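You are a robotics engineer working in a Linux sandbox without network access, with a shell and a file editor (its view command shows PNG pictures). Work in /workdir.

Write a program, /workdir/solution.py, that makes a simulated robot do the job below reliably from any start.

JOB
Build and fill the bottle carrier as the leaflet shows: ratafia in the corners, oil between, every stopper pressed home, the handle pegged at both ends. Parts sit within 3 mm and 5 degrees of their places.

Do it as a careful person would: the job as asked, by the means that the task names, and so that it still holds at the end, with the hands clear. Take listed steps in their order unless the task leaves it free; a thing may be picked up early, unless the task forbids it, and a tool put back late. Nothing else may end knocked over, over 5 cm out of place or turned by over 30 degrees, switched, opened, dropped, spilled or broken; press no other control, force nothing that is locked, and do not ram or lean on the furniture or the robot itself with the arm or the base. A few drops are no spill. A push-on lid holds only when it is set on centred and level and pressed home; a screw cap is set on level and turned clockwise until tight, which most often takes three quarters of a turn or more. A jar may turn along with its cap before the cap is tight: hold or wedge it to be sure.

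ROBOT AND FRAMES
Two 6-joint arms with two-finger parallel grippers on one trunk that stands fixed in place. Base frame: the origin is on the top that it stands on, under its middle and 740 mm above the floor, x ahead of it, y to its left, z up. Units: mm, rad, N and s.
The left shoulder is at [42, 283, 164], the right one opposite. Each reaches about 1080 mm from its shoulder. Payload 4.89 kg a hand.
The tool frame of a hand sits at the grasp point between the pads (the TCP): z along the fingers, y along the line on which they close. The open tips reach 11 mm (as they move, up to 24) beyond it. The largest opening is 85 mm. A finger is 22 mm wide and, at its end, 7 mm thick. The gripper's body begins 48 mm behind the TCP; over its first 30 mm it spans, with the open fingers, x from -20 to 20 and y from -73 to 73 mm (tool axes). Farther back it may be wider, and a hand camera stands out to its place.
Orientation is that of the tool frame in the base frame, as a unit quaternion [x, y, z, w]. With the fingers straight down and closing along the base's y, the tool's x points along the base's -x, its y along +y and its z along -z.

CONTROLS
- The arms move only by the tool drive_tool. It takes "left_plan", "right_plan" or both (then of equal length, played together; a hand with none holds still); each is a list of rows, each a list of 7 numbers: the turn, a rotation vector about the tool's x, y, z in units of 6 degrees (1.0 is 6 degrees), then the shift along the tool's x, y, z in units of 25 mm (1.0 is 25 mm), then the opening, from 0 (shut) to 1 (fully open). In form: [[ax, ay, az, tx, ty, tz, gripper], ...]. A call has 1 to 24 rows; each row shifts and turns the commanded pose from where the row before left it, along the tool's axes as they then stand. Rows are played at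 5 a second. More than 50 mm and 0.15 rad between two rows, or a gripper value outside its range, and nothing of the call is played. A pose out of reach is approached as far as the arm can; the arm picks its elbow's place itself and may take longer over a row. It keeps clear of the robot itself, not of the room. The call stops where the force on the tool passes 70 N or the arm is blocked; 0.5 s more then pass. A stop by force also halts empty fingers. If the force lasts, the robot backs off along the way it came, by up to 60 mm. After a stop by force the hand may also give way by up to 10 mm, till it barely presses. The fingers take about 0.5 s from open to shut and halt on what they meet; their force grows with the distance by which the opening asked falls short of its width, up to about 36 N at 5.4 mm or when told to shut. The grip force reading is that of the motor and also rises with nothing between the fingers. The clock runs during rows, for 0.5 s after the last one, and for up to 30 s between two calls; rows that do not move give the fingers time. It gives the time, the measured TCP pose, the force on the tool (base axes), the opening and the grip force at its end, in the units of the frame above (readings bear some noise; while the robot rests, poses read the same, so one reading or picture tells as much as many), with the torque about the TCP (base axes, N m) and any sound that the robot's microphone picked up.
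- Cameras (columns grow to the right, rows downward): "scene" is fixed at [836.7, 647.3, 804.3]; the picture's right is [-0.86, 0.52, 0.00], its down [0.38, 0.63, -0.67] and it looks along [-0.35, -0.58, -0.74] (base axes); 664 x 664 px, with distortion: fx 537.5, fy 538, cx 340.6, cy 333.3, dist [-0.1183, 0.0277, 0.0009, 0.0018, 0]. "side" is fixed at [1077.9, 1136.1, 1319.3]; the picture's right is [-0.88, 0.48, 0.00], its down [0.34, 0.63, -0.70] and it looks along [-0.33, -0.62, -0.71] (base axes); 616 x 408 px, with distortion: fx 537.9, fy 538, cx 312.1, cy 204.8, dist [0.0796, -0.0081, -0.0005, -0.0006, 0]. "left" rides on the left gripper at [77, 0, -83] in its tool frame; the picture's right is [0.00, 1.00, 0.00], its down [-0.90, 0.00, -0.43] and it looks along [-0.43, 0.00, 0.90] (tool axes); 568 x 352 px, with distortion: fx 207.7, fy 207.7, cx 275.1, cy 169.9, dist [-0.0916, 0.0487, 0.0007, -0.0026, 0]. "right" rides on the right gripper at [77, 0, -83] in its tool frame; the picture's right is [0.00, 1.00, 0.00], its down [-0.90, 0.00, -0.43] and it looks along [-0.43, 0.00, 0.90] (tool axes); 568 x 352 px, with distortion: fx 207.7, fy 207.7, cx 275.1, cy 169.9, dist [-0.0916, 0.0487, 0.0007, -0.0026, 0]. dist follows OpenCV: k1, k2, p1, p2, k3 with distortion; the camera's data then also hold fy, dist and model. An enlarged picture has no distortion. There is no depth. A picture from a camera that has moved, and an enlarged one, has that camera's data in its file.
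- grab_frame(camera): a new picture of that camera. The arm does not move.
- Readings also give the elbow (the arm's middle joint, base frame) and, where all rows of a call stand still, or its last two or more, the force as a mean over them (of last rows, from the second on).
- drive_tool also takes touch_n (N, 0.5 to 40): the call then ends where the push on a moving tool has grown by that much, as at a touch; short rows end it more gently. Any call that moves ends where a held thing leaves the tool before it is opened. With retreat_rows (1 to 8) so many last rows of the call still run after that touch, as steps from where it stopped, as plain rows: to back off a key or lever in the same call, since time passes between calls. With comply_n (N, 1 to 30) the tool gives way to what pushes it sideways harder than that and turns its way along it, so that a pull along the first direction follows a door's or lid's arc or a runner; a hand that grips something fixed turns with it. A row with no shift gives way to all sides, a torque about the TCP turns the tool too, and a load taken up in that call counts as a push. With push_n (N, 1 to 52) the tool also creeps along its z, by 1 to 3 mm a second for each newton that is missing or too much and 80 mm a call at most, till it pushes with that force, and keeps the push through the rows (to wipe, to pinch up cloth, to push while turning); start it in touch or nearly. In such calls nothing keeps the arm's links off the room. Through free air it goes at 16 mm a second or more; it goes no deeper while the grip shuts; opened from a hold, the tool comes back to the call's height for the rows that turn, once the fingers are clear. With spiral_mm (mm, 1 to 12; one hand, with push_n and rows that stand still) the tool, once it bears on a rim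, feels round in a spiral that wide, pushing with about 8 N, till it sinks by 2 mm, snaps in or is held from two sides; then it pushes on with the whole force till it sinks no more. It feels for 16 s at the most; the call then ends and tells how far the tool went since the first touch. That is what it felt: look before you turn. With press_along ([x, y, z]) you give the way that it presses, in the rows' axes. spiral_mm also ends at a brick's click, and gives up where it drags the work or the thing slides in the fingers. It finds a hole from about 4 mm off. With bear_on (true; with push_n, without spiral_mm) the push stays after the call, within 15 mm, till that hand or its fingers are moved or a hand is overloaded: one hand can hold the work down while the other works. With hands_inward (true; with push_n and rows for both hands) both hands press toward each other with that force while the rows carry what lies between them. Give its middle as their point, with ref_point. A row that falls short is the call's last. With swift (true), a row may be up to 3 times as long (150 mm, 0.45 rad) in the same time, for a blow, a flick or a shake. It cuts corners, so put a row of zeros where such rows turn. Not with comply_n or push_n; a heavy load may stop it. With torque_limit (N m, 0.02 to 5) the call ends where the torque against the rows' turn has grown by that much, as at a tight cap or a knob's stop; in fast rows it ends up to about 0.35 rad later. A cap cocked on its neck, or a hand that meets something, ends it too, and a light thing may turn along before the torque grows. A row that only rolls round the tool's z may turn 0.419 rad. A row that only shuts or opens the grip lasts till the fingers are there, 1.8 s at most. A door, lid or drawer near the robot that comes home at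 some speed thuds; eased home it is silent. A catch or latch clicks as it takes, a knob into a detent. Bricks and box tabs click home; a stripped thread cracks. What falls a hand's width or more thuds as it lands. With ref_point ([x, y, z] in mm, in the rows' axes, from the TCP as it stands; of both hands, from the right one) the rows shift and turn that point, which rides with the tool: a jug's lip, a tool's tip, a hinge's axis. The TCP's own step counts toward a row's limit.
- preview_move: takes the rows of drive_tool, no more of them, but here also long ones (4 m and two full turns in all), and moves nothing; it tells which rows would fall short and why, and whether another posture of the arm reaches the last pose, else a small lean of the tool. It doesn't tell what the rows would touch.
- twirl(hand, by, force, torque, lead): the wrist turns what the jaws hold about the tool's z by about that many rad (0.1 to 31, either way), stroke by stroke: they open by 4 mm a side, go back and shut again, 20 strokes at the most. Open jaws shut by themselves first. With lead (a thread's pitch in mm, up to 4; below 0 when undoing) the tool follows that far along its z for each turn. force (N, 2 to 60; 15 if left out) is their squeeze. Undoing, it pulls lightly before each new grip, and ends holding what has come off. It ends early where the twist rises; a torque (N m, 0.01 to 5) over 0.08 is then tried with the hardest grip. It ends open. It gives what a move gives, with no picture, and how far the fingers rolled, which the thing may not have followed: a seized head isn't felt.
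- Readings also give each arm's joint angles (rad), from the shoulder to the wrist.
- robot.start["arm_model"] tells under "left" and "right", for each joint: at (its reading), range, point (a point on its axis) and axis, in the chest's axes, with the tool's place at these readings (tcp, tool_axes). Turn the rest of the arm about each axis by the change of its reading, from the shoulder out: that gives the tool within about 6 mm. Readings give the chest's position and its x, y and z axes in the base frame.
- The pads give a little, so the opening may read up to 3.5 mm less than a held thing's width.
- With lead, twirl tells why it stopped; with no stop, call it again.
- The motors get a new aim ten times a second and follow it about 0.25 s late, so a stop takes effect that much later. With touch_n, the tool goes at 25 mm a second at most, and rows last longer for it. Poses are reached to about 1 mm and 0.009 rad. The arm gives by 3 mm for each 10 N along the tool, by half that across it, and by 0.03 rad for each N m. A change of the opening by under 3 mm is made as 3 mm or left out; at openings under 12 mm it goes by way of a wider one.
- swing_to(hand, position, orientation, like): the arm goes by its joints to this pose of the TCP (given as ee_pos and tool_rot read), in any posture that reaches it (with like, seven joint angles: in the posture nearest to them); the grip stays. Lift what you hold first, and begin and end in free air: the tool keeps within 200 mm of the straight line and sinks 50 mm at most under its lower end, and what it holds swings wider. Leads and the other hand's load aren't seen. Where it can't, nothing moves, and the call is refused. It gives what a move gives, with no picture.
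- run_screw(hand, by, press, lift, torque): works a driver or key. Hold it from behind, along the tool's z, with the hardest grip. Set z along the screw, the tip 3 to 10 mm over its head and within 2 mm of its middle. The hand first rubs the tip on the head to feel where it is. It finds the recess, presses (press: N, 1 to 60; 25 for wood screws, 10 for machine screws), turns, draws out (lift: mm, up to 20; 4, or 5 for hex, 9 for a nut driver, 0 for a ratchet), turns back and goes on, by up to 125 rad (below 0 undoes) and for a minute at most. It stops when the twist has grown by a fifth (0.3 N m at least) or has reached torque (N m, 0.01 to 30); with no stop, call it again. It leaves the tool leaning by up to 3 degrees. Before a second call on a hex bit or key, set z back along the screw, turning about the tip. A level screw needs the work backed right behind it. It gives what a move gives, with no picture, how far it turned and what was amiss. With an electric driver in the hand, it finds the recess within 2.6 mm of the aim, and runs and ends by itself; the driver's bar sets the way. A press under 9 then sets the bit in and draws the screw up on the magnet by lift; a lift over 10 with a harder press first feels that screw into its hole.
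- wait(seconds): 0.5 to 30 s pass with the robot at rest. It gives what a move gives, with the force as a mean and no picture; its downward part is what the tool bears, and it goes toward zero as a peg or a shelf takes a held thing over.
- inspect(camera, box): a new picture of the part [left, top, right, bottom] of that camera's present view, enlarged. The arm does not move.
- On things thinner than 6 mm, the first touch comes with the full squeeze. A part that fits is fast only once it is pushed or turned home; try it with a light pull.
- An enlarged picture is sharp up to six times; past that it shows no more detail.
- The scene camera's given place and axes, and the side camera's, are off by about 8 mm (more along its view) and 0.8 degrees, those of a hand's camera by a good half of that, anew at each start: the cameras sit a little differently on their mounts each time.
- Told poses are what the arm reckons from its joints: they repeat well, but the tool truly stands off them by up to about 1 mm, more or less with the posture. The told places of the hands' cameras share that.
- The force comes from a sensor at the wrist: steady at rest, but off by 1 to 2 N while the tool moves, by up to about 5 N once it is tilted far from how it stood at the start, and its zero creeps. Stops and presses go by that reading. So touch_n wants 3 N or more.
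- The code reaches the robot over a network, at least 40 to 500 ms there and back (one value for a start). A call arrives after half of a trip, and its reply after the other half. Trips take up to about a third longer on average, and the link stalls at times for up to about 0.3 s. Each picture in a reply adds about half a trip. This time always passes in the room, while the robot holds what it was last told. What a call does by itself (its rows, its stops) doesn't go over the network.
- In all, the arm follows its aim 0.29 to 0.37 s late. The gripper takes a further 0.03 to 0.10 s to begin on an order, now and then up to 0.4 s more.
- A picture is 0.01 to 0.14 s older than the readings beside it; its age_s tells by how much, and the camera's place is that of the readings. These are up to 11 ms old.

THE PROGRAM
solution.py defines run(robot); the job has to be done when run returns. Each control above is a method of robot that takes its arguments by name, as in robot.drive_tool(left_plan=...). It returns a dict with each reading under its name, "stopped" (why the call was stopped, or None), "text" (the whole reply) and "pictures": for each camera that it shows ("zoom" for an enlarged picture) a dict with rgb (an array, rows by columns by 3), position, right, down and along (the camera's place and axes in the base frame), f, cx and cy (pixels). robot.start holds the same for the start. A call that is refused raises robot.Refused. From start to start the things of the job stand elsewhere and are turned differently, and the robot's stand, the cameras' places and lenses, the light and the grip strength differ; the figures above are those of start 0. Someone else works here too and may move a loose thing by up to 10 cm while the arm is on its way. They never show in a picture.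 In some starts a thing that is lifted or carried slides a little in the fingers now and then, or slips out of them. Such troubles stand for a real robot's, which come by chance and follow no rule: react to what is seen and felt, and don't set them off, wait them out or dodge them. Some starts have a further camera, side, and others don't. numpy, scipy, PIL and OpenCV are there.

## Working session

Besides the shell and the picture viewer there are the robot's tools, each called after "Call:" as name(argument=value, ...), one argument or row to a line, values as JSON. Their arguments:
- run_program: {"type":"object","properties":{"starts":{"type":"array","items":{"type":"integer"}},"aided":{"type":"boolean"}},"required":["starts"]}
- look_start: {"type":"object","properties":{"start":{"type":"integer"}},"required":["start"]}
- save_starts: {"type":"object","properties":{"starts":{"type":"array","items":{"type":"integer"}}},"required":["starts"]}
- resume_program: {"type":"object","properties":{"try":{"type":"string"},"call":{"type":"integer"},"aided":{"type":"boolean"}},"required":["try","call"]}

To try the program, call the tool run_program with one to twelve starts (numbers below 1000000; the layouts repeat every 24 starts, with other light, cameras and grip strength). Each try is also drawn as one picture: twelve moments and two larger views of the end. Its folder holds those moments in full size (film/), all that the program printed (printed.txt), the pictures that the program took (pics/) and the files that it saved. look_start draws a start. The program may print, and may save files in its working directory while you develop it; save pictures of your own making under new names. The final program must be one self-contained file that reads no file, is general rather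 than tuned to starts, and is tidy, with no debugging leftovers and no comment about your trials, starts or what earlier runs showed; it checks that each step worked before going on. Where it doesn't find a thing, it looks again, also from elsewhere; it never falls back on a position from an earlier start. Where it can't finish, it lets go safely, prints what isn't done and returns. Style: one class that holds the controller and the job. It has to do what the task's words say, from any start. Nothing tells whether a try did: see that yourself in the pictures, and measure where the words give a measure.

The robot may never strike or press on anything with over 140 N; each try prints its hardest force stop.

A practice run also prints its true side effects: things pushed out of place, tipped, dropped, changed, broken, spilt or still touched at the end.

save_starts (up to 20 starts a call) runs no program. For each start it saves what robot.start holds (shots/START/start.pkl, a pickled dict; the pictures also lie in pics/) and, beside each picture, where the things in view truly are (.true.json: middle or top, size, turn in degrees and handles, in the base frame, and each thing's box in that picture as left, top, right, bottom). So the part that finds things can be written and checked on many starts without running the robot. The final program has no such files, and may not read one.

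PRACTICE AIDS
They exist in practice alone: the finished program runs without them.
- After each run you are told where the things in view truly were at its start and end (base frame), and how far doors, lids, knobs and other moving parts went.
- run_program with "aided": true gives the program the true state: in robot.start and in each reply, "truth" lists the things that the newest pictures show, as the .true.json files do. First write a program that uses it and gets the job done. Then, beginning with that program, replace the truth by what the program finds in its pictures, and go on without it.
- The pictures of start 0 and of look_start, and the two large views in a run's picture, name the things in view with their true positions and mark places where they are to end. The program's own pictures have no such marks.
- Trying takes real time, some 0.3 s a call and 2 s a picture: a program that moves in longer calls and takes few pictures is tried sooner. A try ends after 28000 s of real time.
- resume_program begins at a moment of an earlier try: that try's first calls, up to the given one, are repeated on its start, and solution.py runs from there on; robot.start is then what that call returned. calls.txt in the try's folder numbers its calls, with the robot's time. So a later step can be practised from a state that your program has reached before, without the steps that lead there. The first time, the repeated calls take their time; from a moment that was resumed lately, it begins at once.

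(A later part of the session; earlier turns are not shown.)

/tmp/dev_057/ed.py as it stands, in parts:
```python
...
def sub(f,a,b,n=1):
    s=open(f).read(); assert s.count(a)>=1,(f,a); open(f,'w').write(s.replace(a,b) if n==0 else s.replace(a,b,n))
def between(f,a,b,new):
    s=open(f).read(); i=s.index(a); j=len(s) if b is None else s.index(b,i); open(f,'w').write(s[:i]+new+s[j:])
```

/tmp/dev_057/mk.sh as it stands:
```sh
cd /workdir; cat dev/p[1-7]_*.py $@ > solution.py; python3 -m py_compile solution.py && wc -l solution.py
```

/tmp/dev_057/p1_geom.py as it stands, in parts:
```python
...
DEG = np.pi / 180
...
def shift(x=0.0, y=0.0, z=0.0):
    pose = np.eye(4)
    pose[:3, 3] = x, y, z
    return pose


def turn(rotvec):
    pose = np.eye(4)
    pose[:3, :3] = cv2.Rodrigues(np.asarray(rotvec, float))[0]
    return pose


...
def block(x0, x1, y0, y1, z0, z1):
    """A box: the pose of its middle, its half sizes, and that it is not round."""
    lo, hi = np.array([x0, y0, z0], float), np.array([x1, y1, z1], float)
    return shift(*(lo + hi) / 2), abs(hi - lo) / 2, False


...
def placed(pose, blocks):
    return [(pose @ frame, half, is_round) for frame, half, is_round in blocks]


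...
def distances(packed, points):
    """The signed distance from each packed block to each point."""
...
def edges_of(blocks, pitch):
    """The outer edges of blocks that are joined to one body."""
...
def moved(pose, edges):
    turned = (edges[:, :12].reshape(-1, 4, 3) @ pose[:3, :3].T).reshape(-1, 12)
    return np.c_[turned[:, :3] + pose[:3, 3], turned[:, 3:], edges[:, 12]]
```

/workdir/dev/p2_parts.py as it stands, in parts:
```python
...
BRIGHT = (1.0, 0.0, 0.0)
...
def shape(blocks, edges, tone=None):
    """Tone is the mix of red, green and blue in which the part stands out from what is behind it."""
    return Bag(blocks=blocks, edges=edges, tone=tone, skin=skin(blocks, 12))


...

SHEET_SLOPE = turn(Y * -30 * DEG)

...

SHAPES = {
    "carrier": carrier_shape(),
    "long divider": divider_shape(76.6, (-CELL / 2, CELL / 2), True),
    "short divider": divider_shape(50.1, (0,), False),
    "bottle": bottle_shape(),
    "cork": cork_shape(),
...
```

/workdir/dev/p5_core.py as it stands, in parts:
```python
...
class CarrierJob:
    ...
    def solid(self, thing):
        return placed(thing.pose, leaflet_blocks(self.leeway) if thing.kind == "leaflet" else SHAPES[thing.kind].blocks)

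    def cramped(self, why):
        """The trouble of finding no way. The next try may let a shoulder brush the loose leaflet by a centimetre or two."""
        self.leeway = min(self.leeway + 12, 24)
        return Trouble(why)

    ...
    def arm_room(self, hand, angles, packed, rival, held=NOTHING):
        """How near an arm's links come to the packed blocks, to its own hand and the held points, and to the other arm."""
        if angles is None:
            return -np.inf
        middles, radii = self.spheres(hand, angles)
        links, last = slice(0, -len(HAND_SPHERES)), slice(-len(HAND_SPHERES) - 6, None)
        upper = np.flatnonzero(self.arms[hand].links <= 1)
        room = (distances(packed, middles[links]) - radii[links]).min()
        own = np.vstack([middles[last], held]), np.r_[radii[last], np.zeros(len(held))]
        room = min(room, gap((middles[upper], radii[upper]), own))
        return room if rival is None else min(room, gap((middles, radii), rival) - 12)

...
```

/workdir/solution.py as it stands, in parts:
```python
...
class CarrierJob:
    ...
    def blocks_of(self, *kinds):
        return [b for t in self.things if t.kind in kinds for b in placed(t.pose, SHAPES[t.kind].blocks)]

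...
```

```bash
cd /workdir && sed -n 381,700p dev/p6_*.py
```

```text
        def handy(pose):
            return any(hold.ease > -15 and self.can_fetch(hold) for hold in self.holds([handle], HANDS, leg_pinches(46), pose)[:2])

        rest = turn(X * np.copysign(np.pi / 2, handle.pose[2, 1]))
        places = islice(self.free_places(handle, np.arange(-180, 180, 20) * DEG, 15, [rest]), 2500)
        return self.relocate(handle, leg_pinches(65, 90, 110, 130), places, handy)

    def free_pegs(self):
        """Moves the pegs that no hand could get at once the carrier is full."""
        for peg, seat in zip(self.all_of("peg", "table"), self.seats[-2:]):
            if not self.imagine(lambda: self.can_take(peg), self.carrier.pose, -2):
                self.lay_ready(peg, seat)

    def bring_to_hand(self, seat):
        """Moves a part that no hand can take as it lies, or a bottle that stands in its way."""
        if not self.suiting(seat):
            raise Trouble(f"no {seat.kind} was found")
        if any(self.lay_ready(thing, seat) for thing in self.suiting(seat)):
            return
        for thing in self.suiting(seat):
            if thing.kind == "handle" and askew(thing.pose) and self.lay_open(thing):
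                return
            for bottle in sorted(self.all_of("bottle", "table"), key=lambda b: apart(b.pose, thing.pose)):
                places, far = self.free_places(bottle, [0], 40), lambda pose: apart(pose, thing.pose) > 170
                if 0 < apart(bottle.pose, thing.pose) < 150 and self.relocate(bottle, None, places, far):
                    return
        raise self.cramped(f"no {seat.kind} is within reach")

    # ------------------------------------------------------------ putting

    def watch(self, hand, points, normal, later):
        """Takes the free hand to where its camera sees the points best, facing along the normal.

        It stays clear of the working hand's later poses. Returns whether there was such a place.
        """
        free = self.other(hand)
        rival = [np.concatenate(column) for column in zip(*(self.rival(free, pose) for pose in [self.aim[hand]] + later))]
        gauge = self.gauge(free, OPEN, self.obstacles(), rival=rival)
        blocks = self.obstacles(skip=[self.carrier]) + placed(self.tool(hand), hand_blocks(self.width(hand)) + CAMERA_BODY)
        options = []
        for heading in np.arange(-180, 180, 15) * DEG:
            for lean, distance in ((30, 340), (15, 340), (0, 340), (30, 450), (12, 450), (-5, 450)):
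                pose = self.facing(free, points.mean(axis=0), distance, heading, lean * DEG)
                if self.room(gauge, [pose]) > 15:
                    seen = 1 - hidden((pose @ self.mount[free])[:3, 3], points, blocks).mean()
                    square = min(abs(np.cos(heading) * normal[0] + np.sin(heading) * normal[1]), 0.8)
                    effort = abs(self.posture(free, pose) - self.angles(free)).sum()
                    options.append((3 * seen + 2 * square + lean * DEG - distance / 500 - 0.06 * effort, pose))
        return any(self.go(free, pose, OPEN) for _, pose in sorted(options, key=lambda option: -option[0])[:6])

    def uncover(self, hand, points, blocks, most, stride):
        """Shifts a hand along its heading if the blocks that ride on it hide more than that share of the points."""
        ahead = turn(Z * heading_of(self.aim[hand]))[:3, 0]
        poses = [shift(*ahead * step * stride) @ self.aim[hand] for step in (0, -1, -2, 1, -3, 2, 3)]
        covered = [hidden(self.mount[hand][:3, 3], apply(inv(pose), points), blocks).mean() for pose in poses]
        for k in np.argsort(np.maximum(covered, most - 0.15), kind="stable") if covered[0] > most else ():
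            if k == 0 or self.go(hand, poses[k]):
                return

    def measure_carrier(self, hand):
        """Measures the carrier past the part in the hand."""
        thing, edges = self.load[hand], SHAPES["carrier"].edges
        blocks = hand_blocks(self.width(hand)) + placed(thing.grip, SHAPES[thing.kind].blocks)
        self.uncover(hand, apply(self.carrier.pose, edges[edges[:, 2] > RIM - 1, :3]), blocks, 0.7, 30)
        self.measure(hand, self.carrier)

    def sight(self, hand, watched):
        """Measures the carrier and the part that hangs over it, with the free hand's camera too if it watches."""
        self.measure_carrier(hand)
        shape, held = SHAPES["carrier"], apply(self.tool(hand), self.carried(hand))
        views = [self.look(hand, held, 12)]
        if watched:
            view = self.look(self.other(hand), np.vstack([apply(self.carrier.pose, shape.skin), held[held[:, 2] < 150]]), 8)
            span = [3, 3, 2, 0.2 * DEG, 0.2 * DEG, 0.5 * DEG]
            seen = fit(shape, self.carrier.pose, [view], span, (0, 0, RIM), self.in_the_way(self.carrier))
            if seen.share > 0.4 and seen.count > 60:
                view.pose = self.carrier.pose @ inv(seen.pose) @ view.pose
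                views.append(view)
        self.measure_grip(hand, views)

    def over(self, hand, target, way):
        """The tool's pose that holds the part that way (base axes) off its place in the carrier."""
        return shift(*way) @ self.carrier.pose @ target @ inv(self.load[hand].grip)

    def short_of(self, hand, target, back=Z):
        """How far the held part still is from its place."""
        return back @ (self.tool(hand) @ self.load[hand].grip - self.carrier.pose @ target)[:3, 3]

    def slide_in(self, hand, target, back, depth, slack, offsets, tip=(0, 0, 0), spirals=0):
        """Moves the held part against the direction back until it bears on its seat; returns whether it does.

        Where it catches, it feels round in up to so many spirals; then it draws back and tries the next offset.
        """
        across = unit(np.cross(back, (self.carrier.pose @ target)[:3, 1]))
        short = lambda: self.short_of(hand, target, back)
        for first, second in offsets:
            goal = self.over(hand, target, back * (depth + 3) + across * first + np.cross(back, across) * second)
            self.move(hand, goal, pace=8)
            self.settle(hand, goal, 0.4, apply(self.load[hand].grip, tip), back)
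            touched = self.feel(hand, -back * 8, 4, 1.5) and short() > depth - 3
            touched = touched or self.feel(hand, -back * (short() + 6), 6, min(4, depth / 8))
            for _ in range(spirals):
                if short() >= slack:
                    self.spiral(hand, -back)
            if touched and -3.5 < short() < slack:
                return True
            self.move(hand, shift(*back * (depth + 7 - short())) @ self.aim[hand], pace=10)
            if not touched:
                break
        return False

    def approach(self, hand, seat, target):
        """Brings the held part to where it starts into its seat, after a look at the carrier from above the bottles."""
        way = HANDLING[seat.kind]
        off = lambda vector: self.over(hand, target, (self.carrier.pose @ seat.pose)[:3, :3] @ vector)
        self.travel(hand, off(way.lookout))
        if not np.allclose(way.lookout, way.entry):
            self.measure_carrier(hand)
            self.travel(hand, off(way.entry), touch_n=7)

    def put_board(self, hand, seat, target):
        """Slides a divider or the handle down into its grooves."""
        board, depth = self.load[hand], RIM - seat.pose[2, 3]
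        self.approach(hand, seat, target)
        ends = SHAPES[seat.kind].skin[SHAPES[seat.kind].skin[:, 2] < 40]
        place = self.carrier.pose @ target
        watched = self.watch(hand, apply(shift(z=depth + 10) @ place, ends), place[:3, 1], [self.over(hand, target, 0 * Z)])
        self.sight(hand, watched)
        for offset in OFFSETS[0]:
            self.move(hand, self.over(hand, target, Z * (depth + 7)))
            self.sight(hand, watched)
            if self.slide_in(hand, target, Z, depth, 5, [offset], spirals=2):
                self.let_go(hand, "carrier", board.grasp.thick + 12, Z * 70)
                return self.confirm(hand, board, target)
        raise Trouble(f"the {seat.kind} does not go in")

    def confirm(self, hand, thing, target):
        """Looks whether a part that was let go sits in its place."""
        part, thing.pose = SHAPES[thing.kind], self.carrier.pose @ target
        view = self.look(hand, apply(thing.pose, part.skin), 12)
        result = fit(part, thing.pose, [view], [2, 2, 2, 2 * DEG, 0, 2 * DEG], blockers=self.in_the_way(thing))
        if result.share < 0.3:
            self.things = [t for t in self.things if t is not thing]
            thing.where = "table"
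            raise Trouble(f"the {thing.kind} did not stay in its place")

    def put_bottle(self, hand, seat, target):
        """Lowers a bottle into its cell. Glass can mislead the camera, so the grip as it was taken gets a try too."""
        bottle, taken = self.load[hand], self.load[hand].grip
        self.approach(hand, seat, target)
        self.sight(hand, False)
        for grip in (bottle.grip, taken):
            bottle.grip = grip
            self.move(hand, self.over(hand, target, Z * (BOTTLE_HEIGHT + 8)))
            self.glide(hand, line(self.aim[hand], self.over(hand, target, Z * (RIM + 6)), 5), touch_n=6)
            if self.slide_in(hand, target, Z, RIM - FLOOR, 12, 2 * OFFSETS[1, 1:]):
                self.let_go(hand, "carrier", 38, Z * 70)
                return self.centre_bottle(hand, bottle, target)
        self.put_back()
        raise Trouble("the bottle does not go in")

    def find_mouth(self, bottle, view):
        mouth = fit(MOUTH, flat(*bottle.pose[:2, 3], 0, FLOOR), [view], [5, 5, 0, 0, 0, 0], blockers=self.in_the_way(bottle))
        if mouth.share < 0.5 or mouth.count < 30:
            raise Trouble("the bottle's mouth was not seen")
        bottle.pose = mouth.pose

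    def centre_bottle(self, hand, bottle, target):
        """Looks where a bottle has come to stand, and shifts it if that is not the middle of its cell."""
        for _ in range(2):
            self.measure(hand, self.carrier)
            self.find_mouth(bottle, self.look(hand, apply(bottle.pose, MOUTH.edges[:, :3]), 14))
            place = self.carrier.pose @ target
            if apart(bottle.pose, place) < 1.5:
                return
            bottle.pose = shift(*(bottle.pose - place)[:3, 3]) @ place
            self.grab(hand, bottle, bottle.grasp)
            self.settle(hand, self.over(hand, target, Z * 3), 0.4)
            self.feel(hand, -Z * 9, 4, 1.5)
            self.let_go(hand, "carrier", 38, Z * 70)

    def put_cork(self, hand, seat, target):
        """Sets a cork into its bottle's mouth."""
        bottle, cork = self.bottle_under(seat), self.load[hand]
        on_bottle = lambda: inv(self.carrier.pose) @ flat(*bottle.pose[:2, 3], yaw_of(self.carrier.pose @ target), seat.pose[2, 3])
        for offsets in OFFSETS:
            self.approach(hand, seat, on_bottle())
            self.uncover(hand, apply(bottle.pose, MOUTH.edges[:, :3]), placed(cork.grip, SHAPES["cork"].blocks), 0.25, 10)
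            view = self.look(hand, np.vstack([apply(self.tool(hand), self.carried(hand)), bottle.pose[:3, 3] + Z * 95]), 14)
            self.measure_grip(hand, [view])
            self.find_mouth(bottle, view)
            if self.slide_in(hand, on_bottle(), Z, SHANK, 5, 1.5 * offsets):
                return self.let_go(hand, "carrier", 36, Z * 24)
        raise Trouble("the cork does not go in")

    def press_cork(self, seat):
        """Presses a cork home with shut fingers and feels how high it stands then."""
        cork, top = seat.part, seat.pose[2, 3] + CORK_HEIGHT
        hand, above = self.reach_over([*cork.pose[:2, 3], top + tip_reach(0) + 14])
        proud = lambda: self.tool(hand)[2, 3] - tip_reach(0) - top
        for force in (34, 40):
            if not self.feel(hand, -Z * 20, 4, 1.5) or not -2.5 < proud() < 9:
                raise Trouble("the cork is not where it was left")
            self.feel(hand, -Z * 22, force, 2)
            seat.pressed = abs(proud()) < (2.5 if self.read.get("heard") or force == 40 else 0.4)
            self.move(hand, above, pace=12)
            if seat.pressed:
                cork.pose = flat(*cork.pose[:2, 3], 0, seat.pose[2, 3])
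                return self.rise(hand, 30)
        raise Trouble("a cork does not go home")

    def reach_over(self, point):
        """Brings the nearest hand that can get there to a point, fingers shut and down; returns the hand and its pose."""
        for hand in sorted(HANDS, key=lambda h: np.linalg.norm(self.tool(h)[:3, 3] - point)):
            self.make_way(hand)
            if self.jaws[hand]:
                self.set_jaws(hand, 0)
            for spin in (0, 60, -60, 120, -120, 180):
                pose = hand_pose(point, heading_of(self.aim[hand]) + spin * DEG)
                lowered = self.arm_room(hand, self.posture(hand, shift(z=-30) @ pose), pack(self.obstacles()), self.rival(hand))
                if lowered > 0 and self.go(hand, pose):
                    return hand, pose
        raise Trouble("no hand can get over the cork")

    def put_peg(self, hand, seat, target):
        """Pushes a peg through its socket and the handle's leg until its head meets the socket."""
        outward = lambda: -(self.carrier.pose @ target)[:3, 0]
        for offsets in OFFSETS:
            self.approach(hand, seat, target)
            place = self.carrier.pose @ target
            view = self.look(hand, np.vstack([apply(self.tool(hand), self.carried(hand)), apply(place, X * 9)]), 10)
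            self.measure_grip(hand, [view])
            hole = fit(HOLE, place, [view], [0, 3, 2.5, 0, 0, 0], blockers=self.in_the_way(self.carrier)[-2:])
            aimed = inv(self.carrier.pose) @ hole.pose if hole.share > 0.4 else target
            if self.slide_in(hand, aimed, outward(), PIN_TIP - 9, 1.5, 1.5 * offsets, X * PIN_TIP):
                # The touch shoves the carrier on a little, so the peg has to follow it.
                self.move(hand, shift(*outward() * -5) @ self.aim[hand], pace=1)
                return self.let_go(hand, "carrier", 30, outward() * 25 + Z * 10)
        raise Trouble("the peg does not go in")

    # ------------------------------------------------------------ the job

    def take_for(self, seat):
        """Gets a part for a seat into a hand; returns the hand and the way round in which the part is to go in."""
        for _ in range(6):
            for hand, thing in self.load.items():
                if thing and thing.kind == seat.kind:
                    hold = Bag(hand=hand, thing=thing, grasp=thing.grasp, grip=thing.grip, lifted=self.aim[hand])
                    target = self.best_target(hold, seat)[1]
                    if target is not None:
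                        return hand, target
            self.put_back()
            if seat.kind == "bottle":
                self.free_pegs()
            hold = self.choose(seat, self.suiting(seat))
            self.pick(hold) if hold else self.bring_to_hand(seat)
        raise Trouble(f"there is no way to bring the {seat.kind} to its place")

    def fill(self, seat):
        """Puts a part into a seat."""
        hand, target = self.take_for(seat)
        thing = self.load[hand]
        put = {"bottle": self.put_bottle, "cork": self.put_cork, "peg": self.put_peg}.get(seat.kind, self.put_board)
        try:
            put(hand, seat, target)
        finally:
            seat.part = thing if thing.where == "carrier" else None

    def lift_hands(self):
        """Takes both hands straight up, clear of the things on the table."""
        for hand in HANDS:
            self.attempt(lambda: self.rise(hand, 200 - self.present_gauge(hand).lowest(self.aim[hand])))

    def build(self):
        """Does what is still to do, in the leaflet's order."""
        if not self.all_of("bottle", "carrier"):
            self.make_room()
        for seat in self.seats:
            filling = seat.part is None
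            if filling:
                self.fill(seat)
            if seat.kind == "cork" and not seat.pressed:
                self.press_cork(seat)
            if self.leeway and filling:
                self.leeway = 0
                self.lift_hands()
                self.survey()

    def undone(self):
        return [f"{seat.kind} not {'pressed home' if seat.part else 'in place'}" for seat in self.seats
                if seat.part is None or (seat.kind == "cork" and not seat.pressed)]

    @staticmethod
    def attempt(*steps):
        """Runs steps until one meets trouble; returns whether none did."""
        try:
            for step in steps:
                step()
            return True
        except Trouble as trouble:
            print("Trouble:", trouble)
            return False

    def work(self):
        """Builds, and after any trouble looks at everything anew, for as long as that gets it further."""
        setbacks = []
        while not self.attempt(self.lift_hands, self.survey, self.build):
            setbacks.append(len(self.undone()))
            if setbacks.count(setbacks[-1]) == TRIES:
                break
            if setbacks.count(setbacks[-1]) > 1:
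                self.attempt(self.lift_hands, self.put_back)
        self.attempt(self.lift_hands, self.put_back)
        self.attempt(self.lift_hands, *(lambda hand=hand: self.park(hand) for hand in HANDS))
        print("Not done: " + "; ".join(self.undone()) if self.undone() else "The carrier is built and filled.")


def run(robot):
    CarrierJob(robot).work()
```

```bash
cd /workdir && cat /tmp/t23.py /tmp/t21.py /tmp/t20.py; cat dev/sim.py; cat dev/worlds.py | head -120
```

```text
import sys; sys.argv=['x']
exec(open('/tmp/t21.py').read())
j=failed(45); t=j.all_of('handle')[0]
for j.leeway in (0,24):
  for roll in (42,52,60):
    out=[]
    for g in pinches([(x,0,BAR_HEIGHT) for x in (0,45,-45)],BOTH_WAYS,18,50,(0,18,-18),(roll,-roll),15):
        at=t.pose@g.pose; q=j.posture('left',at)
        if q is not None and at[1,2]>0:
            ga=j.planning_gauge('left',50,[t]); out.append((round(j.room(ga,[at,shift(z=35)@at],-99)),round(q[0],2),round(tilt_of(at)/DEG),at[:2,3].round().tolist()))
    print(j.leeway,roll,sorted(out,reverse=True)[:3])
import sys; A1=sys.argv[1:]; sys.argv=['x']
exec(open('/tmp/t19.py').read())
from collections import Counter
def failed(n):
    s=Sim.__new__(Sim); vars(s).update(pickle.load(open(f'/tmp/fail_{n}.pkl','rb'))); return s
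for a in A1:
    j=failed(a); seat=next(s for s in j.seats if s.part is None); print('==',a,seat.kind,P3(j.carrier.pose),P3(j.carrier.pose@seat.pose))
    for t in j.suiting(seat):
        hs=j.holds([t],HANDS); print(t.kind,P3(t.pose),'holds',Counter(h.hand for h in hs),'fetch',[j.can_fetch(h) for h in hs[:3]])
        if not hs:
            for hand in HANDS:
                r=sorted((( j.room(j.planning_gauge(hand,g.opening,[t],wanted=placed(t.pose,SHAPES[t.kind].blocks)),[t.pose@g.pose],-99),k) for k,g in enumerate(HANDLING[t.kind].grasps)),reverse=True)[:2]
                for room,k in r: g=HANDLING[t.kind].grasps[k]; print('    ',hand,'%.0f'%room,P3(t.pose@g.pose),why(j,hand,t.pose@g.pose,g.opening,[t]))
    for hand in HANDS:
        pose=j.carrier.pose@seat.pose; res=[]
        for g in HANDLING[seat.kind].grasps:
            for spin in HANDLING[seat.kind].turns[:2]:
                ga=j.planning_gauge(hand,g.thick+8,[]); res.append((j.room(ga,[pose@spin@g.pose,shift(*HANDLING[seat.kind].entry)@pose@spin@g.pose],-99),len(res),pose@spin@g.pose,g))
        for r,_,at,g in sorted(res,reverse=True)[:2]: print('  seat',hand,'%.0f'%r,P3(at),why(j,hand,at,g.thick+8))
import sys; A0=sys.argv[1:]; sys.argv=['x']
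exec(open('/workdir/dev/sim.py').read())
import multiprocessing as mp
def one(n):
    s=Sim(n).play(); s.tb=s.loc=None; s.robot=None
    pickle.dump({k:v for k,v in vars(s).items()},open(f'/tmp/fail_{n}.pkl','wb'))
cv2.setNumThreads(1)
with mp.Pool(2) as p: p.map(one,list(map(int,A0)),1)
# offline kinematic dry run of the planning: python3 dev/sim.py [v] layouts...
exec(open('/workdir/dev/lib.py').read())
import copy,traceback
WORLDS=pickle.load(open('/workdir/dev/worlds.pkl','rb'))
def fit(part,guess,*a,**k): return Bag(pose=guess,share=1,count=100)
def why(j,hand,pose,width,skip=(),carried=None,rival=None,q=None):
    q=j.posture(hand,pose) if q is None else q
    if q is None: return 'no IK'
    out=[]; pts=apply(pose,j.hand_skin(width)); m,r=j.spheres(hand,q); L=slice(0,-6)
    for name,bl in [('post',POST),('walls',j.walls)]+[(t.kind,placed(t.pose,SHAPES[t.kind].blocks)) for t in j.things if t.where!='hand' and not any(t is s for s in skip)]:
        a,b=distance_to(bl,pts).min(),(distance_to(bl,m[L])-r[L]).min()
        c=99 if carried is None else distance_to(bl,apply(pose,carried)).min()
        if min(a,b,c)<6: out.append(f'{name} h{a:.0f} a{b:.0f} c{c:.0f}')
    if rival is not None:
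        g=(np.linalg.norm(m[:,None]-rival[0],axis=2)-r[:,None]-rival[1]).min()-12
        if g<6: out.append(f'rival {g:.0f}')
    return f'q{q[0]:.2f}/{q[1]:.2f}/{q[6]:.1f} '+'; '.join(out)
def synthetic(n):
    r=np.random.default_rng(n); normal=[k for k in range(24) if k!=15]
    while True:
        a,b=(15,15) if n%8==7 else r.choice(normal,2)
        w=copy.deepcopy(WORLDS[a]); wb=WORLDS[b]; of=lambda w,*k:[t for t in w['things'] if t.kind in k]
        L=of(w,'leaflet')[0]; Lb=of(wb,'leaflet')[0].pose
        d=shift(Lb[0,3]-L.pose[0,3],r.uniform(-20,20))
        L.pose=shift(r.uniform(-4,4),r.uniform(-10,10))@Lb@turn(Z*r.uniform(-2,2)*DEG); w['table']=wb['table']
        if a==15: d=shift(r.uniform(-10,20),r.uniform(-60,60)); L.pose=shift(r.uniform(0,10),r.uniform(-200,0))@L.pose
        done=placed(L.pose,SHAPES['leaflet'].blocks)+POST+[bb for y in (-420,420) for bb in placed(flat(60,y),[drum(85,0,200)])]
        groups=[of(w,'carrier'),of(w,'rack','long divider','short divider'),of(w,'tray','cork'),of(w,'stand','handle')]+[[t] for t in of(w,'bottle')+of(w,'peg')]
        for g in groups:
            c=np.mean([t.pose[:3,3] for t in g],0)*[1,1,0]
            for _ in range(60):
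                m=d@shift(*r.uniform(-22,22,2))@shift(*c)@turn(Z*r.uniform(-1,1)*(180 if g[0].kind=='peg' and r.random()<.3 else 14)*DEG)@shift(*-c)
                pts=np.vstack([apply(m@t.pose,SHAPES[t.kind].skin) for t in g])
                if distance_to(done,pts).min()>(22 if g[0].kind in('peg','bottle') else 12) and min(within(w['table'],p) for p in pts[::7])>15: break
            else: break
            for t in g: t.pose=m@t.pose; done=done+placed(t.pose,SHAPES[t.kind].blocks)
        else: return w,b
class Sim(CarrierJob):
    def __init__(s,n,verbose=False,jitter=None):
        w,k=(copy.deepcopy(WORLDS[n]),n) if n<24 else synthetic(n)
        st=start(k); CarrierJob.__init__(s,Bag(start=st)); s.read=dict(st); s.n=n; s.v=verbose
        vars(s).update(w); s.carrier=s.all_of('carrier')[0]; s.walls=walls(s.table[...,0].max(),abs(yaw_of(s.all_of('leaflet')[0].pose))<np.pi/2); s.first=True
        s.notes=[]; s.least=99; s.rows=0; s.target=None; s.checks=[]
    def say(s,*a):
        if s.v: print('   ',*a)
    def note(s,m): s.notes.append(m); s.say('NOTE',m)
    def drive(s,hand,poses,width=None,**o):
        k=len(s.clear_part(hand,poses))
        if k<len(poses): s.note(f'GUARD {hand} in {sys._getframe(2).f_code.co_name}/{sys._getframe(3).f_code.co_name} '+why(s,hand,poses[k],s.jaws[hand],rival=s.rival(hand)))
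        s.jaws[hand]=s.jaws[hand] if width is None else width
        q=s.angles(hand); rv=s.rival(hand); bl=s.obstacles(); worst=(99,None,None)
        for p in poses:
            q2=follow(s.arms[hand],q,p)
            if q2 is None: s.note(f'UNREACHABLE {hand} {P3(p)} in {sys._getframe(2).f_code.co_name}/{sys._getframe(3).f_code.co_name}'); break
            q=q2; m,r=s.spheres(hand,q); s.rows+=1
            c=min((distance_to(bl,m[:-6])-r[:-6]).min(),(np.linalg.norm(m[:,None]-rv[0],axis=2)-r[:,None]-rv[1]).min())
            if c<worst[0]: worst=(c,p,q)
            s.read.update({hand+'_ee_pos':p[:3,3],hand+'_tool_rot':Rotation.from_matrix(p[:3,:3]).as_quat(),hand+'_joint angles':q})
        if worst[0]<0: s.note(f'ARMHIT {hand} {worst[0]:.0f} in {sys._getframe(2).f_code.co_name}/{sys._getframe(3).f_code.co_name} '+why(s,hand,worst[1],s.jaws[hand],rival=rv,q=worst[2]))
        s.least=min(s.least,worst[0]); s.aim[hand]=poses[-1]
        t=s.load[hand] or s.target
        s.read[hand+'_width']=(s.target or t.grasp).thick if t and s.jaws[hand]==0 else s.jaws[hand]
    def feel(s,hand,way,force,pace=4):
        f=sys._getframe(1); name=f.f_code.co_name; L=f.f_locals; hit=False
        if name=='slide_in' and force==6: way=unit(way)*s.short_of(hand,L['target'],L['back']); hit=True
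        if name=='set_down': way=unit(way)*(np.linalg.norm(way)-6); hit=True
        if name=='press_cork': way=Z*(L['top']+tip_reach(0)-s.tool(hand)[2,3]); hit=True
        s.drive(hand,line(s.aim[hand],shift(*way)@s.aim[hand],10)); return hit
    def look(s,*a,**k): return Bag(pose=np.eye(4))
    def measure(s,*a,**k): pass
    def measure_grip(s,*a,**k): pass
    def snap(s,*a): return Bag()
    def survey(s):
        if not s.first:
            for h in HANDS: s.park(h)
            return
        s.first=False
        v=s.scan([(430, 265, h) for h in (120, 0, -120)] + [(440, 130, h) for h in (-179, -60, 60)])
        if len(v)<12: s.note('VIEWS %d'%len(v))
    def pick(s,hold):
        hand,thing,grasp=hold.hand,hold.thing,hold.grasp.pose
        s.say('PICK',hand,thing.kind,P3(thing.pose),'heading %.0f lean %.0f'%(heading_of(thing.pose@grasp)/DEG,tilt_of(grasp)/DEG),'cpu %.0f'%time.process_time())
        s.target=hold.grasp
        try: CarrierJob.pick(s,hold)
        finally: s.target=None
    def set_down(s,hand,pose):
        t=s.load[hand]; d=step_of(inv(t.pose)@pose); s.note(f'moved {t.kind} {np.linalg.norm(d[:2]):.0f}mm {d[5]/DEG:.0f}deg'); CarrierJob.set_down(s,hand,pose)
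    def watch(s,*a):
        r=CarrierJob.watch(s,*a)
        if not r: s.note('NOWATCH '+s.load[a[0]].kind)
        return r
    def play(s):
        t=time.process_time(); err=''
        try:
            seen=[]
            while True:
                try: s.lift_hands(); s.survey(); s.build(); s.lift_hands(); s.survey(); break
                except Trouble as e:
                    seen.append(len(s.undone()))
                    if not s.leeway or seen.count(seen[-1])>2: raise
                    s.note(f'LEEWAY {s.leeway} {e}')
        except Trouble as e:
            tb=traceback.extract_tb(e.__traceback__); err=f'FAIL {e} in '+'/'.join(f.name for f in tb[2:] )+f' seat {sum(x.part is not None for x in s.seats)}'
            s.tb=e.__traceback__
            while s.tb.tb_next: s.tb=s.tb.tb_next
            s.loc=s.tb.tb_frame.f_locals
        print(s.n,err or 'ok','least %.0f rows %d cpu %.0f'%(s.least,s.rows,time.process_time()-t),s.notes,flush=True)
        return s
def _one(n): Sim(n,'v' in sys.argv).play()
if __name__=='__main__' and sys.argv[0].endswith('sim.py'):
    ns=[int(a) for a in sys.argv[1:] if a.isdigit()] or list(range(24))
    import multiprocessing as mp
    cv2.setNumThreads(1)
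    with mp.Pool(2) as p: p.map(_one,ns,1)
exec(open('/workdir/dev/lib.py').read())
import zlib,os
W={}
NAMES={'wooden bottle carrier':'carrier','small ratafia bottle':'bottle','small oil bottle':'bottle','carrier handle':'handle','handle peg':'peg','cork stopper':'cork'}
for s in range(24):
    run=[r for r in ('025','026','024') if os.path.exists(f'/workdir/runs/{r}_start{s}')][0]
    D=dev(f'{run}_start{s}/'[:-1]) if False else pickle.load(open(f'/workdir/runs/{run}_start{s}/dev.pkl','rb'))
    n=sorted(D['checks'])[1]
    st=pickle.loads(zlib.decompress(D['checks'][n]))
    W[s]={k:st[k] for k in ('things','table','walls','mount')}
    errs=[]
    for t in truth_of(s):
        kind=NAMES.get(t['name'],t['name'])
        c=[(np.linalg.norm(apply(x.pose,[10.5*(kind=='peg'),0,0])[:2]-t['centre'][:2]),k) for k,x in enumerate(st['things']) if x.kind==kind]
        e,k=min(c) if c else (999,0)
        x=st['things'][k]
        if e>3 or (kind=='bottle' and x.oil!=('oil' in t['name'])): errs.append((kind,round(e,1)))
    from collections import Counter
    cnt=Counter(t.kind for t in st['things'])
    lf=[t for t in st['things'] if t.kind=='leaflet'][0]
    print(s,n,P3(lf.pose),errs,[cnt[k] for k in ('long divider','short divider','bottle','cork','handle','peg')])
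pickle.dump(W,open('/workdir/dev/worlds.pkl','wb'))
```

```bash
cd /workdir && cat dev/ed.py && grep -n "solid(\|leeway\|leaflet_blocks" dev/*.py
```

```text
p1,p2,p3,p4,p5,p6=('/workdir/dev/'+n for n in ('p1_geom.py','p2_parts.py','p3_vision.py','p4_search.py','p5_core.py','p6_job.py'))
def sub(f,a,b,n=1):
    s=open(f).read(); assert s.count(a)>=1,(f,a); open(f,'w').write(s.replace(a,b) if n==0 else s.replace(a,b,n))
def between(f,a,b,new):
    s=open(f).read(); i=s.index(a); j=len(s) if b is None else s.index(b,i); open(f,'w').write(s[:i]+new+s[j:])
dev/lib.py:44:    D=dev(run); j=CarrierJob.__new__(CarrierJob); vars(j).update(D['job']); j.skins={}; vars(j).setdefault('leeway',0); return j
dev/lib.py:47:    D=dev(run); j=CarrierJob.__new__(CarrierJob); vars(j).update(pickle.loads(zlib.decompress(D['checks'][n]))); j.skins={}; vars(j).setdefault('leeway',0)
dev/p2_parts.py:74:def leaflet_blocks(trim=0):
dev/p2_parts.py:82:    return shape(leaflet_blocks(), moved(SHEET_SLOPE, edges_of([block(-6, 0, -210, 210, 0, 302)], 5)), BRIGHT)
dev/p5_core.py:38:        self.leeway = 0
dev/p5_core.py:83:    def solid(self, thing):
dev/p5_core.py:84:        return placed(thing.pose, leaflet_blocks(self.leeway) if thing.kind == "leaflet" else SHAPES[thing.kind].blocks)
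dev/p5_core.py:88:        self.leeway = min(self.leeway + 12, 24)
dev/p5_core.py:92:        return [b for t in self.things if t.kind in kinds for b in self.solid(t)]
dev/p5_core.py:96:        return POST + self.walls + [b for t in things for b in self.solid(t)]
dev/p6_job.py:664:            if self.leeway and filling:
dev/p6_job.py:665:                self.leeway = 0
dev/sim.py:100:                    if not s.leeway or seen.count(seen[-1])>2: raise
dev/sim.py:101:                    s.note(f'LEEWAY {s.leeway} {e}')
dev/x_dev.py:77:        vars(j).setdefault('upset', set()); vars(j).setdefault('leeway', 0)
```

```bash
cd /workdir && rm -rf /tmp/dev_060 && cp -r dev /tmp/dev_060 && cat > /tmp/e.py <<'EOF'
exec(open('/workdir/dev/ed.py').read())
between(p2,'SHEET_SLOPE = turn','SHAPES = {','''SHEET = block(-6, 0, -210, 210, 0, 302)


def leaflet_shape():
    """A sheet on a prop and a base. The origin is in the middle of the sheet's foot; it faces along x."""
    slope, prop = turn(Y * -30 * DEG), placed(shift(x=-178) @ turn(Y * 17.4 * DEG), [block(-1, 1, -120, 120, 0, 200)])
    return shape(placed(slope, [SHEET]) + prop + [block(-200, -5, -210, 210, 0, 8)], moved(slope, edges_of([SHEET], 5)), BRIGHT)


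''')
between(p5,'    def solid(self','    def cramped','')
sub(p5,'for b in self.solid(t)]','for b in placed(t.pose, SHAPES[t.kind].blocks)]',0)
sub(p5,'''        room = (distances(packed, middles[links]) - radii[links]).min()
''','''        leeway = self.leeway * np.outer((packed[2] == SHEET[1]).all(axis=1), self.arms[hand].links <= 1)
        room = (distances(packed, middles[links]) - radii[links] + leeway).min()
''')
EOF
python3 /tmp/e.py && sh dev/mk.sh dev/x_dev.py && export OMP_NUM_THREADS=1 OPENBLAS_NUM_THREADS=1 && timeout 560 python3 dev/sim.py 45 48 50
```

```text
2186 solution.py
45 ok least -18 rows 2965 cpu 163 ['moved carrier 60mm 10deg', 'LEEWAY 12 no handle is within reach', 'LEEWAY 24 no handle is within reach', 'ARMHIT left -10 in go/<genexpr> q-0.10/-0.25/-0.1 leaflet h263 a-10 c99', 'ARMHIT left -15 in move/grab q-0.10/-0.16/-0.1 leaflet h236 a-15 c99; handle h1 a113 c99', 'ARMHIT left -18 in grab/pick q-0.10/-0.09/-0.1 leaflet h222 a-18 c99', 'ARMHIT left -18 in grab/pick q-0.10/-0.09/-0.1 leaflet h222 a-18 c99; handle h-8 a84 c99', 'ARMHIT left -18 in move/pick q-0.10/-0.10/-0.1 leaflet h223 a-18 c99', 'ARMHIT left -14 in go/travel q-0.10/-0.18/-0.1 leaflet h241 a-14 c99', 'ARMHIT left -2 in go/travel q0.47/0.51/2.2 leaflet h216 a-2 c99', 'ARMHIT left -3 in move/put_board q0.47/0.51/2.2 leaflet h209 a-3 c99', 'ARMHIT left -3 in move/slide_in q0.47/0.51/2.2 leaflet h207 a-3 c99', 'ARMHIT left -4 in slide_in/put_board q0.47/0.52/2.2 leaflet h203 a-4 c99', 'ARMHIT left -7 in slide_in/put_board q0.47/0.54/2.2 leaflet h182 a-7 c99', 'ARMHIT left -7 in let_go/put_board q0.47/0.54/2.2 leaflet h179 a-7 c99; cork h4 a110 c99', 'ARMHIT left -6 in move/let_go q0.47/0.54/2.2 leaflet h180 a-6 c99; handle h4 a92 c99', 'ARMHIT left -1 in go/park q0.47/0.50/2.2 leaflet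 h215 a-1 c99', 'moved peg 122mm 120deg', 'moved peg 0mm 30deg']
48 ok least -9 rows 2890 cpu 197 ['moved carrier 20mm 10deg', 'moved bottle 57mm 0deg', 'LEEWAY 12 no bottle is within reach', 'ARMHIT left -0 in grab/pick q0.74/0.98/2.8 leaflet h319 a-0 c99', 'ARMHIT left -0 in grab/pick q0.74/0.98/2.8 leaflet h325 a-0 c99; bottle h-12 a90 c99', 'LEEWAY 12 no bottle is within reach', 'ARMHIT right -2 in go/<genexpr> q-0.01/-0.12/-1.4 leaflet h246 a-2 c99', 'ARMHIT right -6 in move/grab q-0.01/-0.04/-1.4 leaflet h228 a-6 c99', 'ARMHIT right -9 in grab/pick q-0.01/0.03/-1.4 leaflet h214 a-9 c99', 'ARMHIT right -9 in grab/pick q-0.01/0.03/-1.4 leaflet h220 a-9 c99; bottle h-12 a90 c99', 'ARMHIT right -8 in move/pick q-0.01/0.02/-1.4 leaflet h222 a-8 c99', 'ARMHIT right -5 in go/travel q-0.01/-0.06/-1.4 leaflet h239 a-5 c99', 'ARMHIT right -6 in go/uncover q0.53/0.63/-0.2 leaflet h304 a-6 c99', 'ARMHIT right -5 in move/put_bottle q0.53/0.62/-0.2 leaflet h302 a-5 c99', 'moved peg 126mm -0deg']
50 ok least -20 rows 2914 cpu 164 ['moved carrier 89mm -0deg', 'LEEWAY 12 no bottle is within reach', 'LEEWAY 24 no bottle is within reach', 'ARMHIT right -9 in go/<genexpr> q-0.23/0.09/0.7 leaflet h316 a-9 c99', 'ARMHIT right -15 in move/grab q-0.23/0.15/0.7 leaflet h297 a-15 c99', 'ARMHIT right -20 in grab/pick q-0.23/0.20/0.7 leaflet h282 a-20 c99', 'ARMHIT right -20 in grab/pick q-0.23/0.20/0.7 leaflet h282 a-20 c99; bottle h-12 a93 c99', 'ARMHIT right -20 in move/pick q-0.23/0.20/0.7 leaflet h283 a-20 c99', 'ARMHIT right -13 in go/travel q-0.23/0.13/0.7 leaflet h302 a-13 c99', 'moved peg 0mm -30deg']
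```

```bash
cd /workdir && export OMP_NUM_THREADS=1 OPENBLAS_NUM_THREADS=1 && (nohup nice python3 dev/sim.py 51 52 53 54 56 57 58 59 60 61 62 64 65 66 67 68 69 70 72 73 74 75 76 77 78 80 81 82 83 84 > /tmp/sim_a.txt 2>&1 &) ; sleep 5; tail -5 solution.py
```

```text
    try:
        j.work()
    except Exception:
        _say(_tb.format_exc()); _print(_tb.format_exc()[-500:])
    _pk.dump(dict(checks=_J.checks, fits=_J.fits, views=_J.views, things=j.things, mount=j.mount, table=j.table, job={k: v for k, v in vars(j).items() if k not in ('robot', 'skins', 'lift_hands', 'survey', 'work', 'clear_part')}), open('dev.pkl', 'wb'))
```

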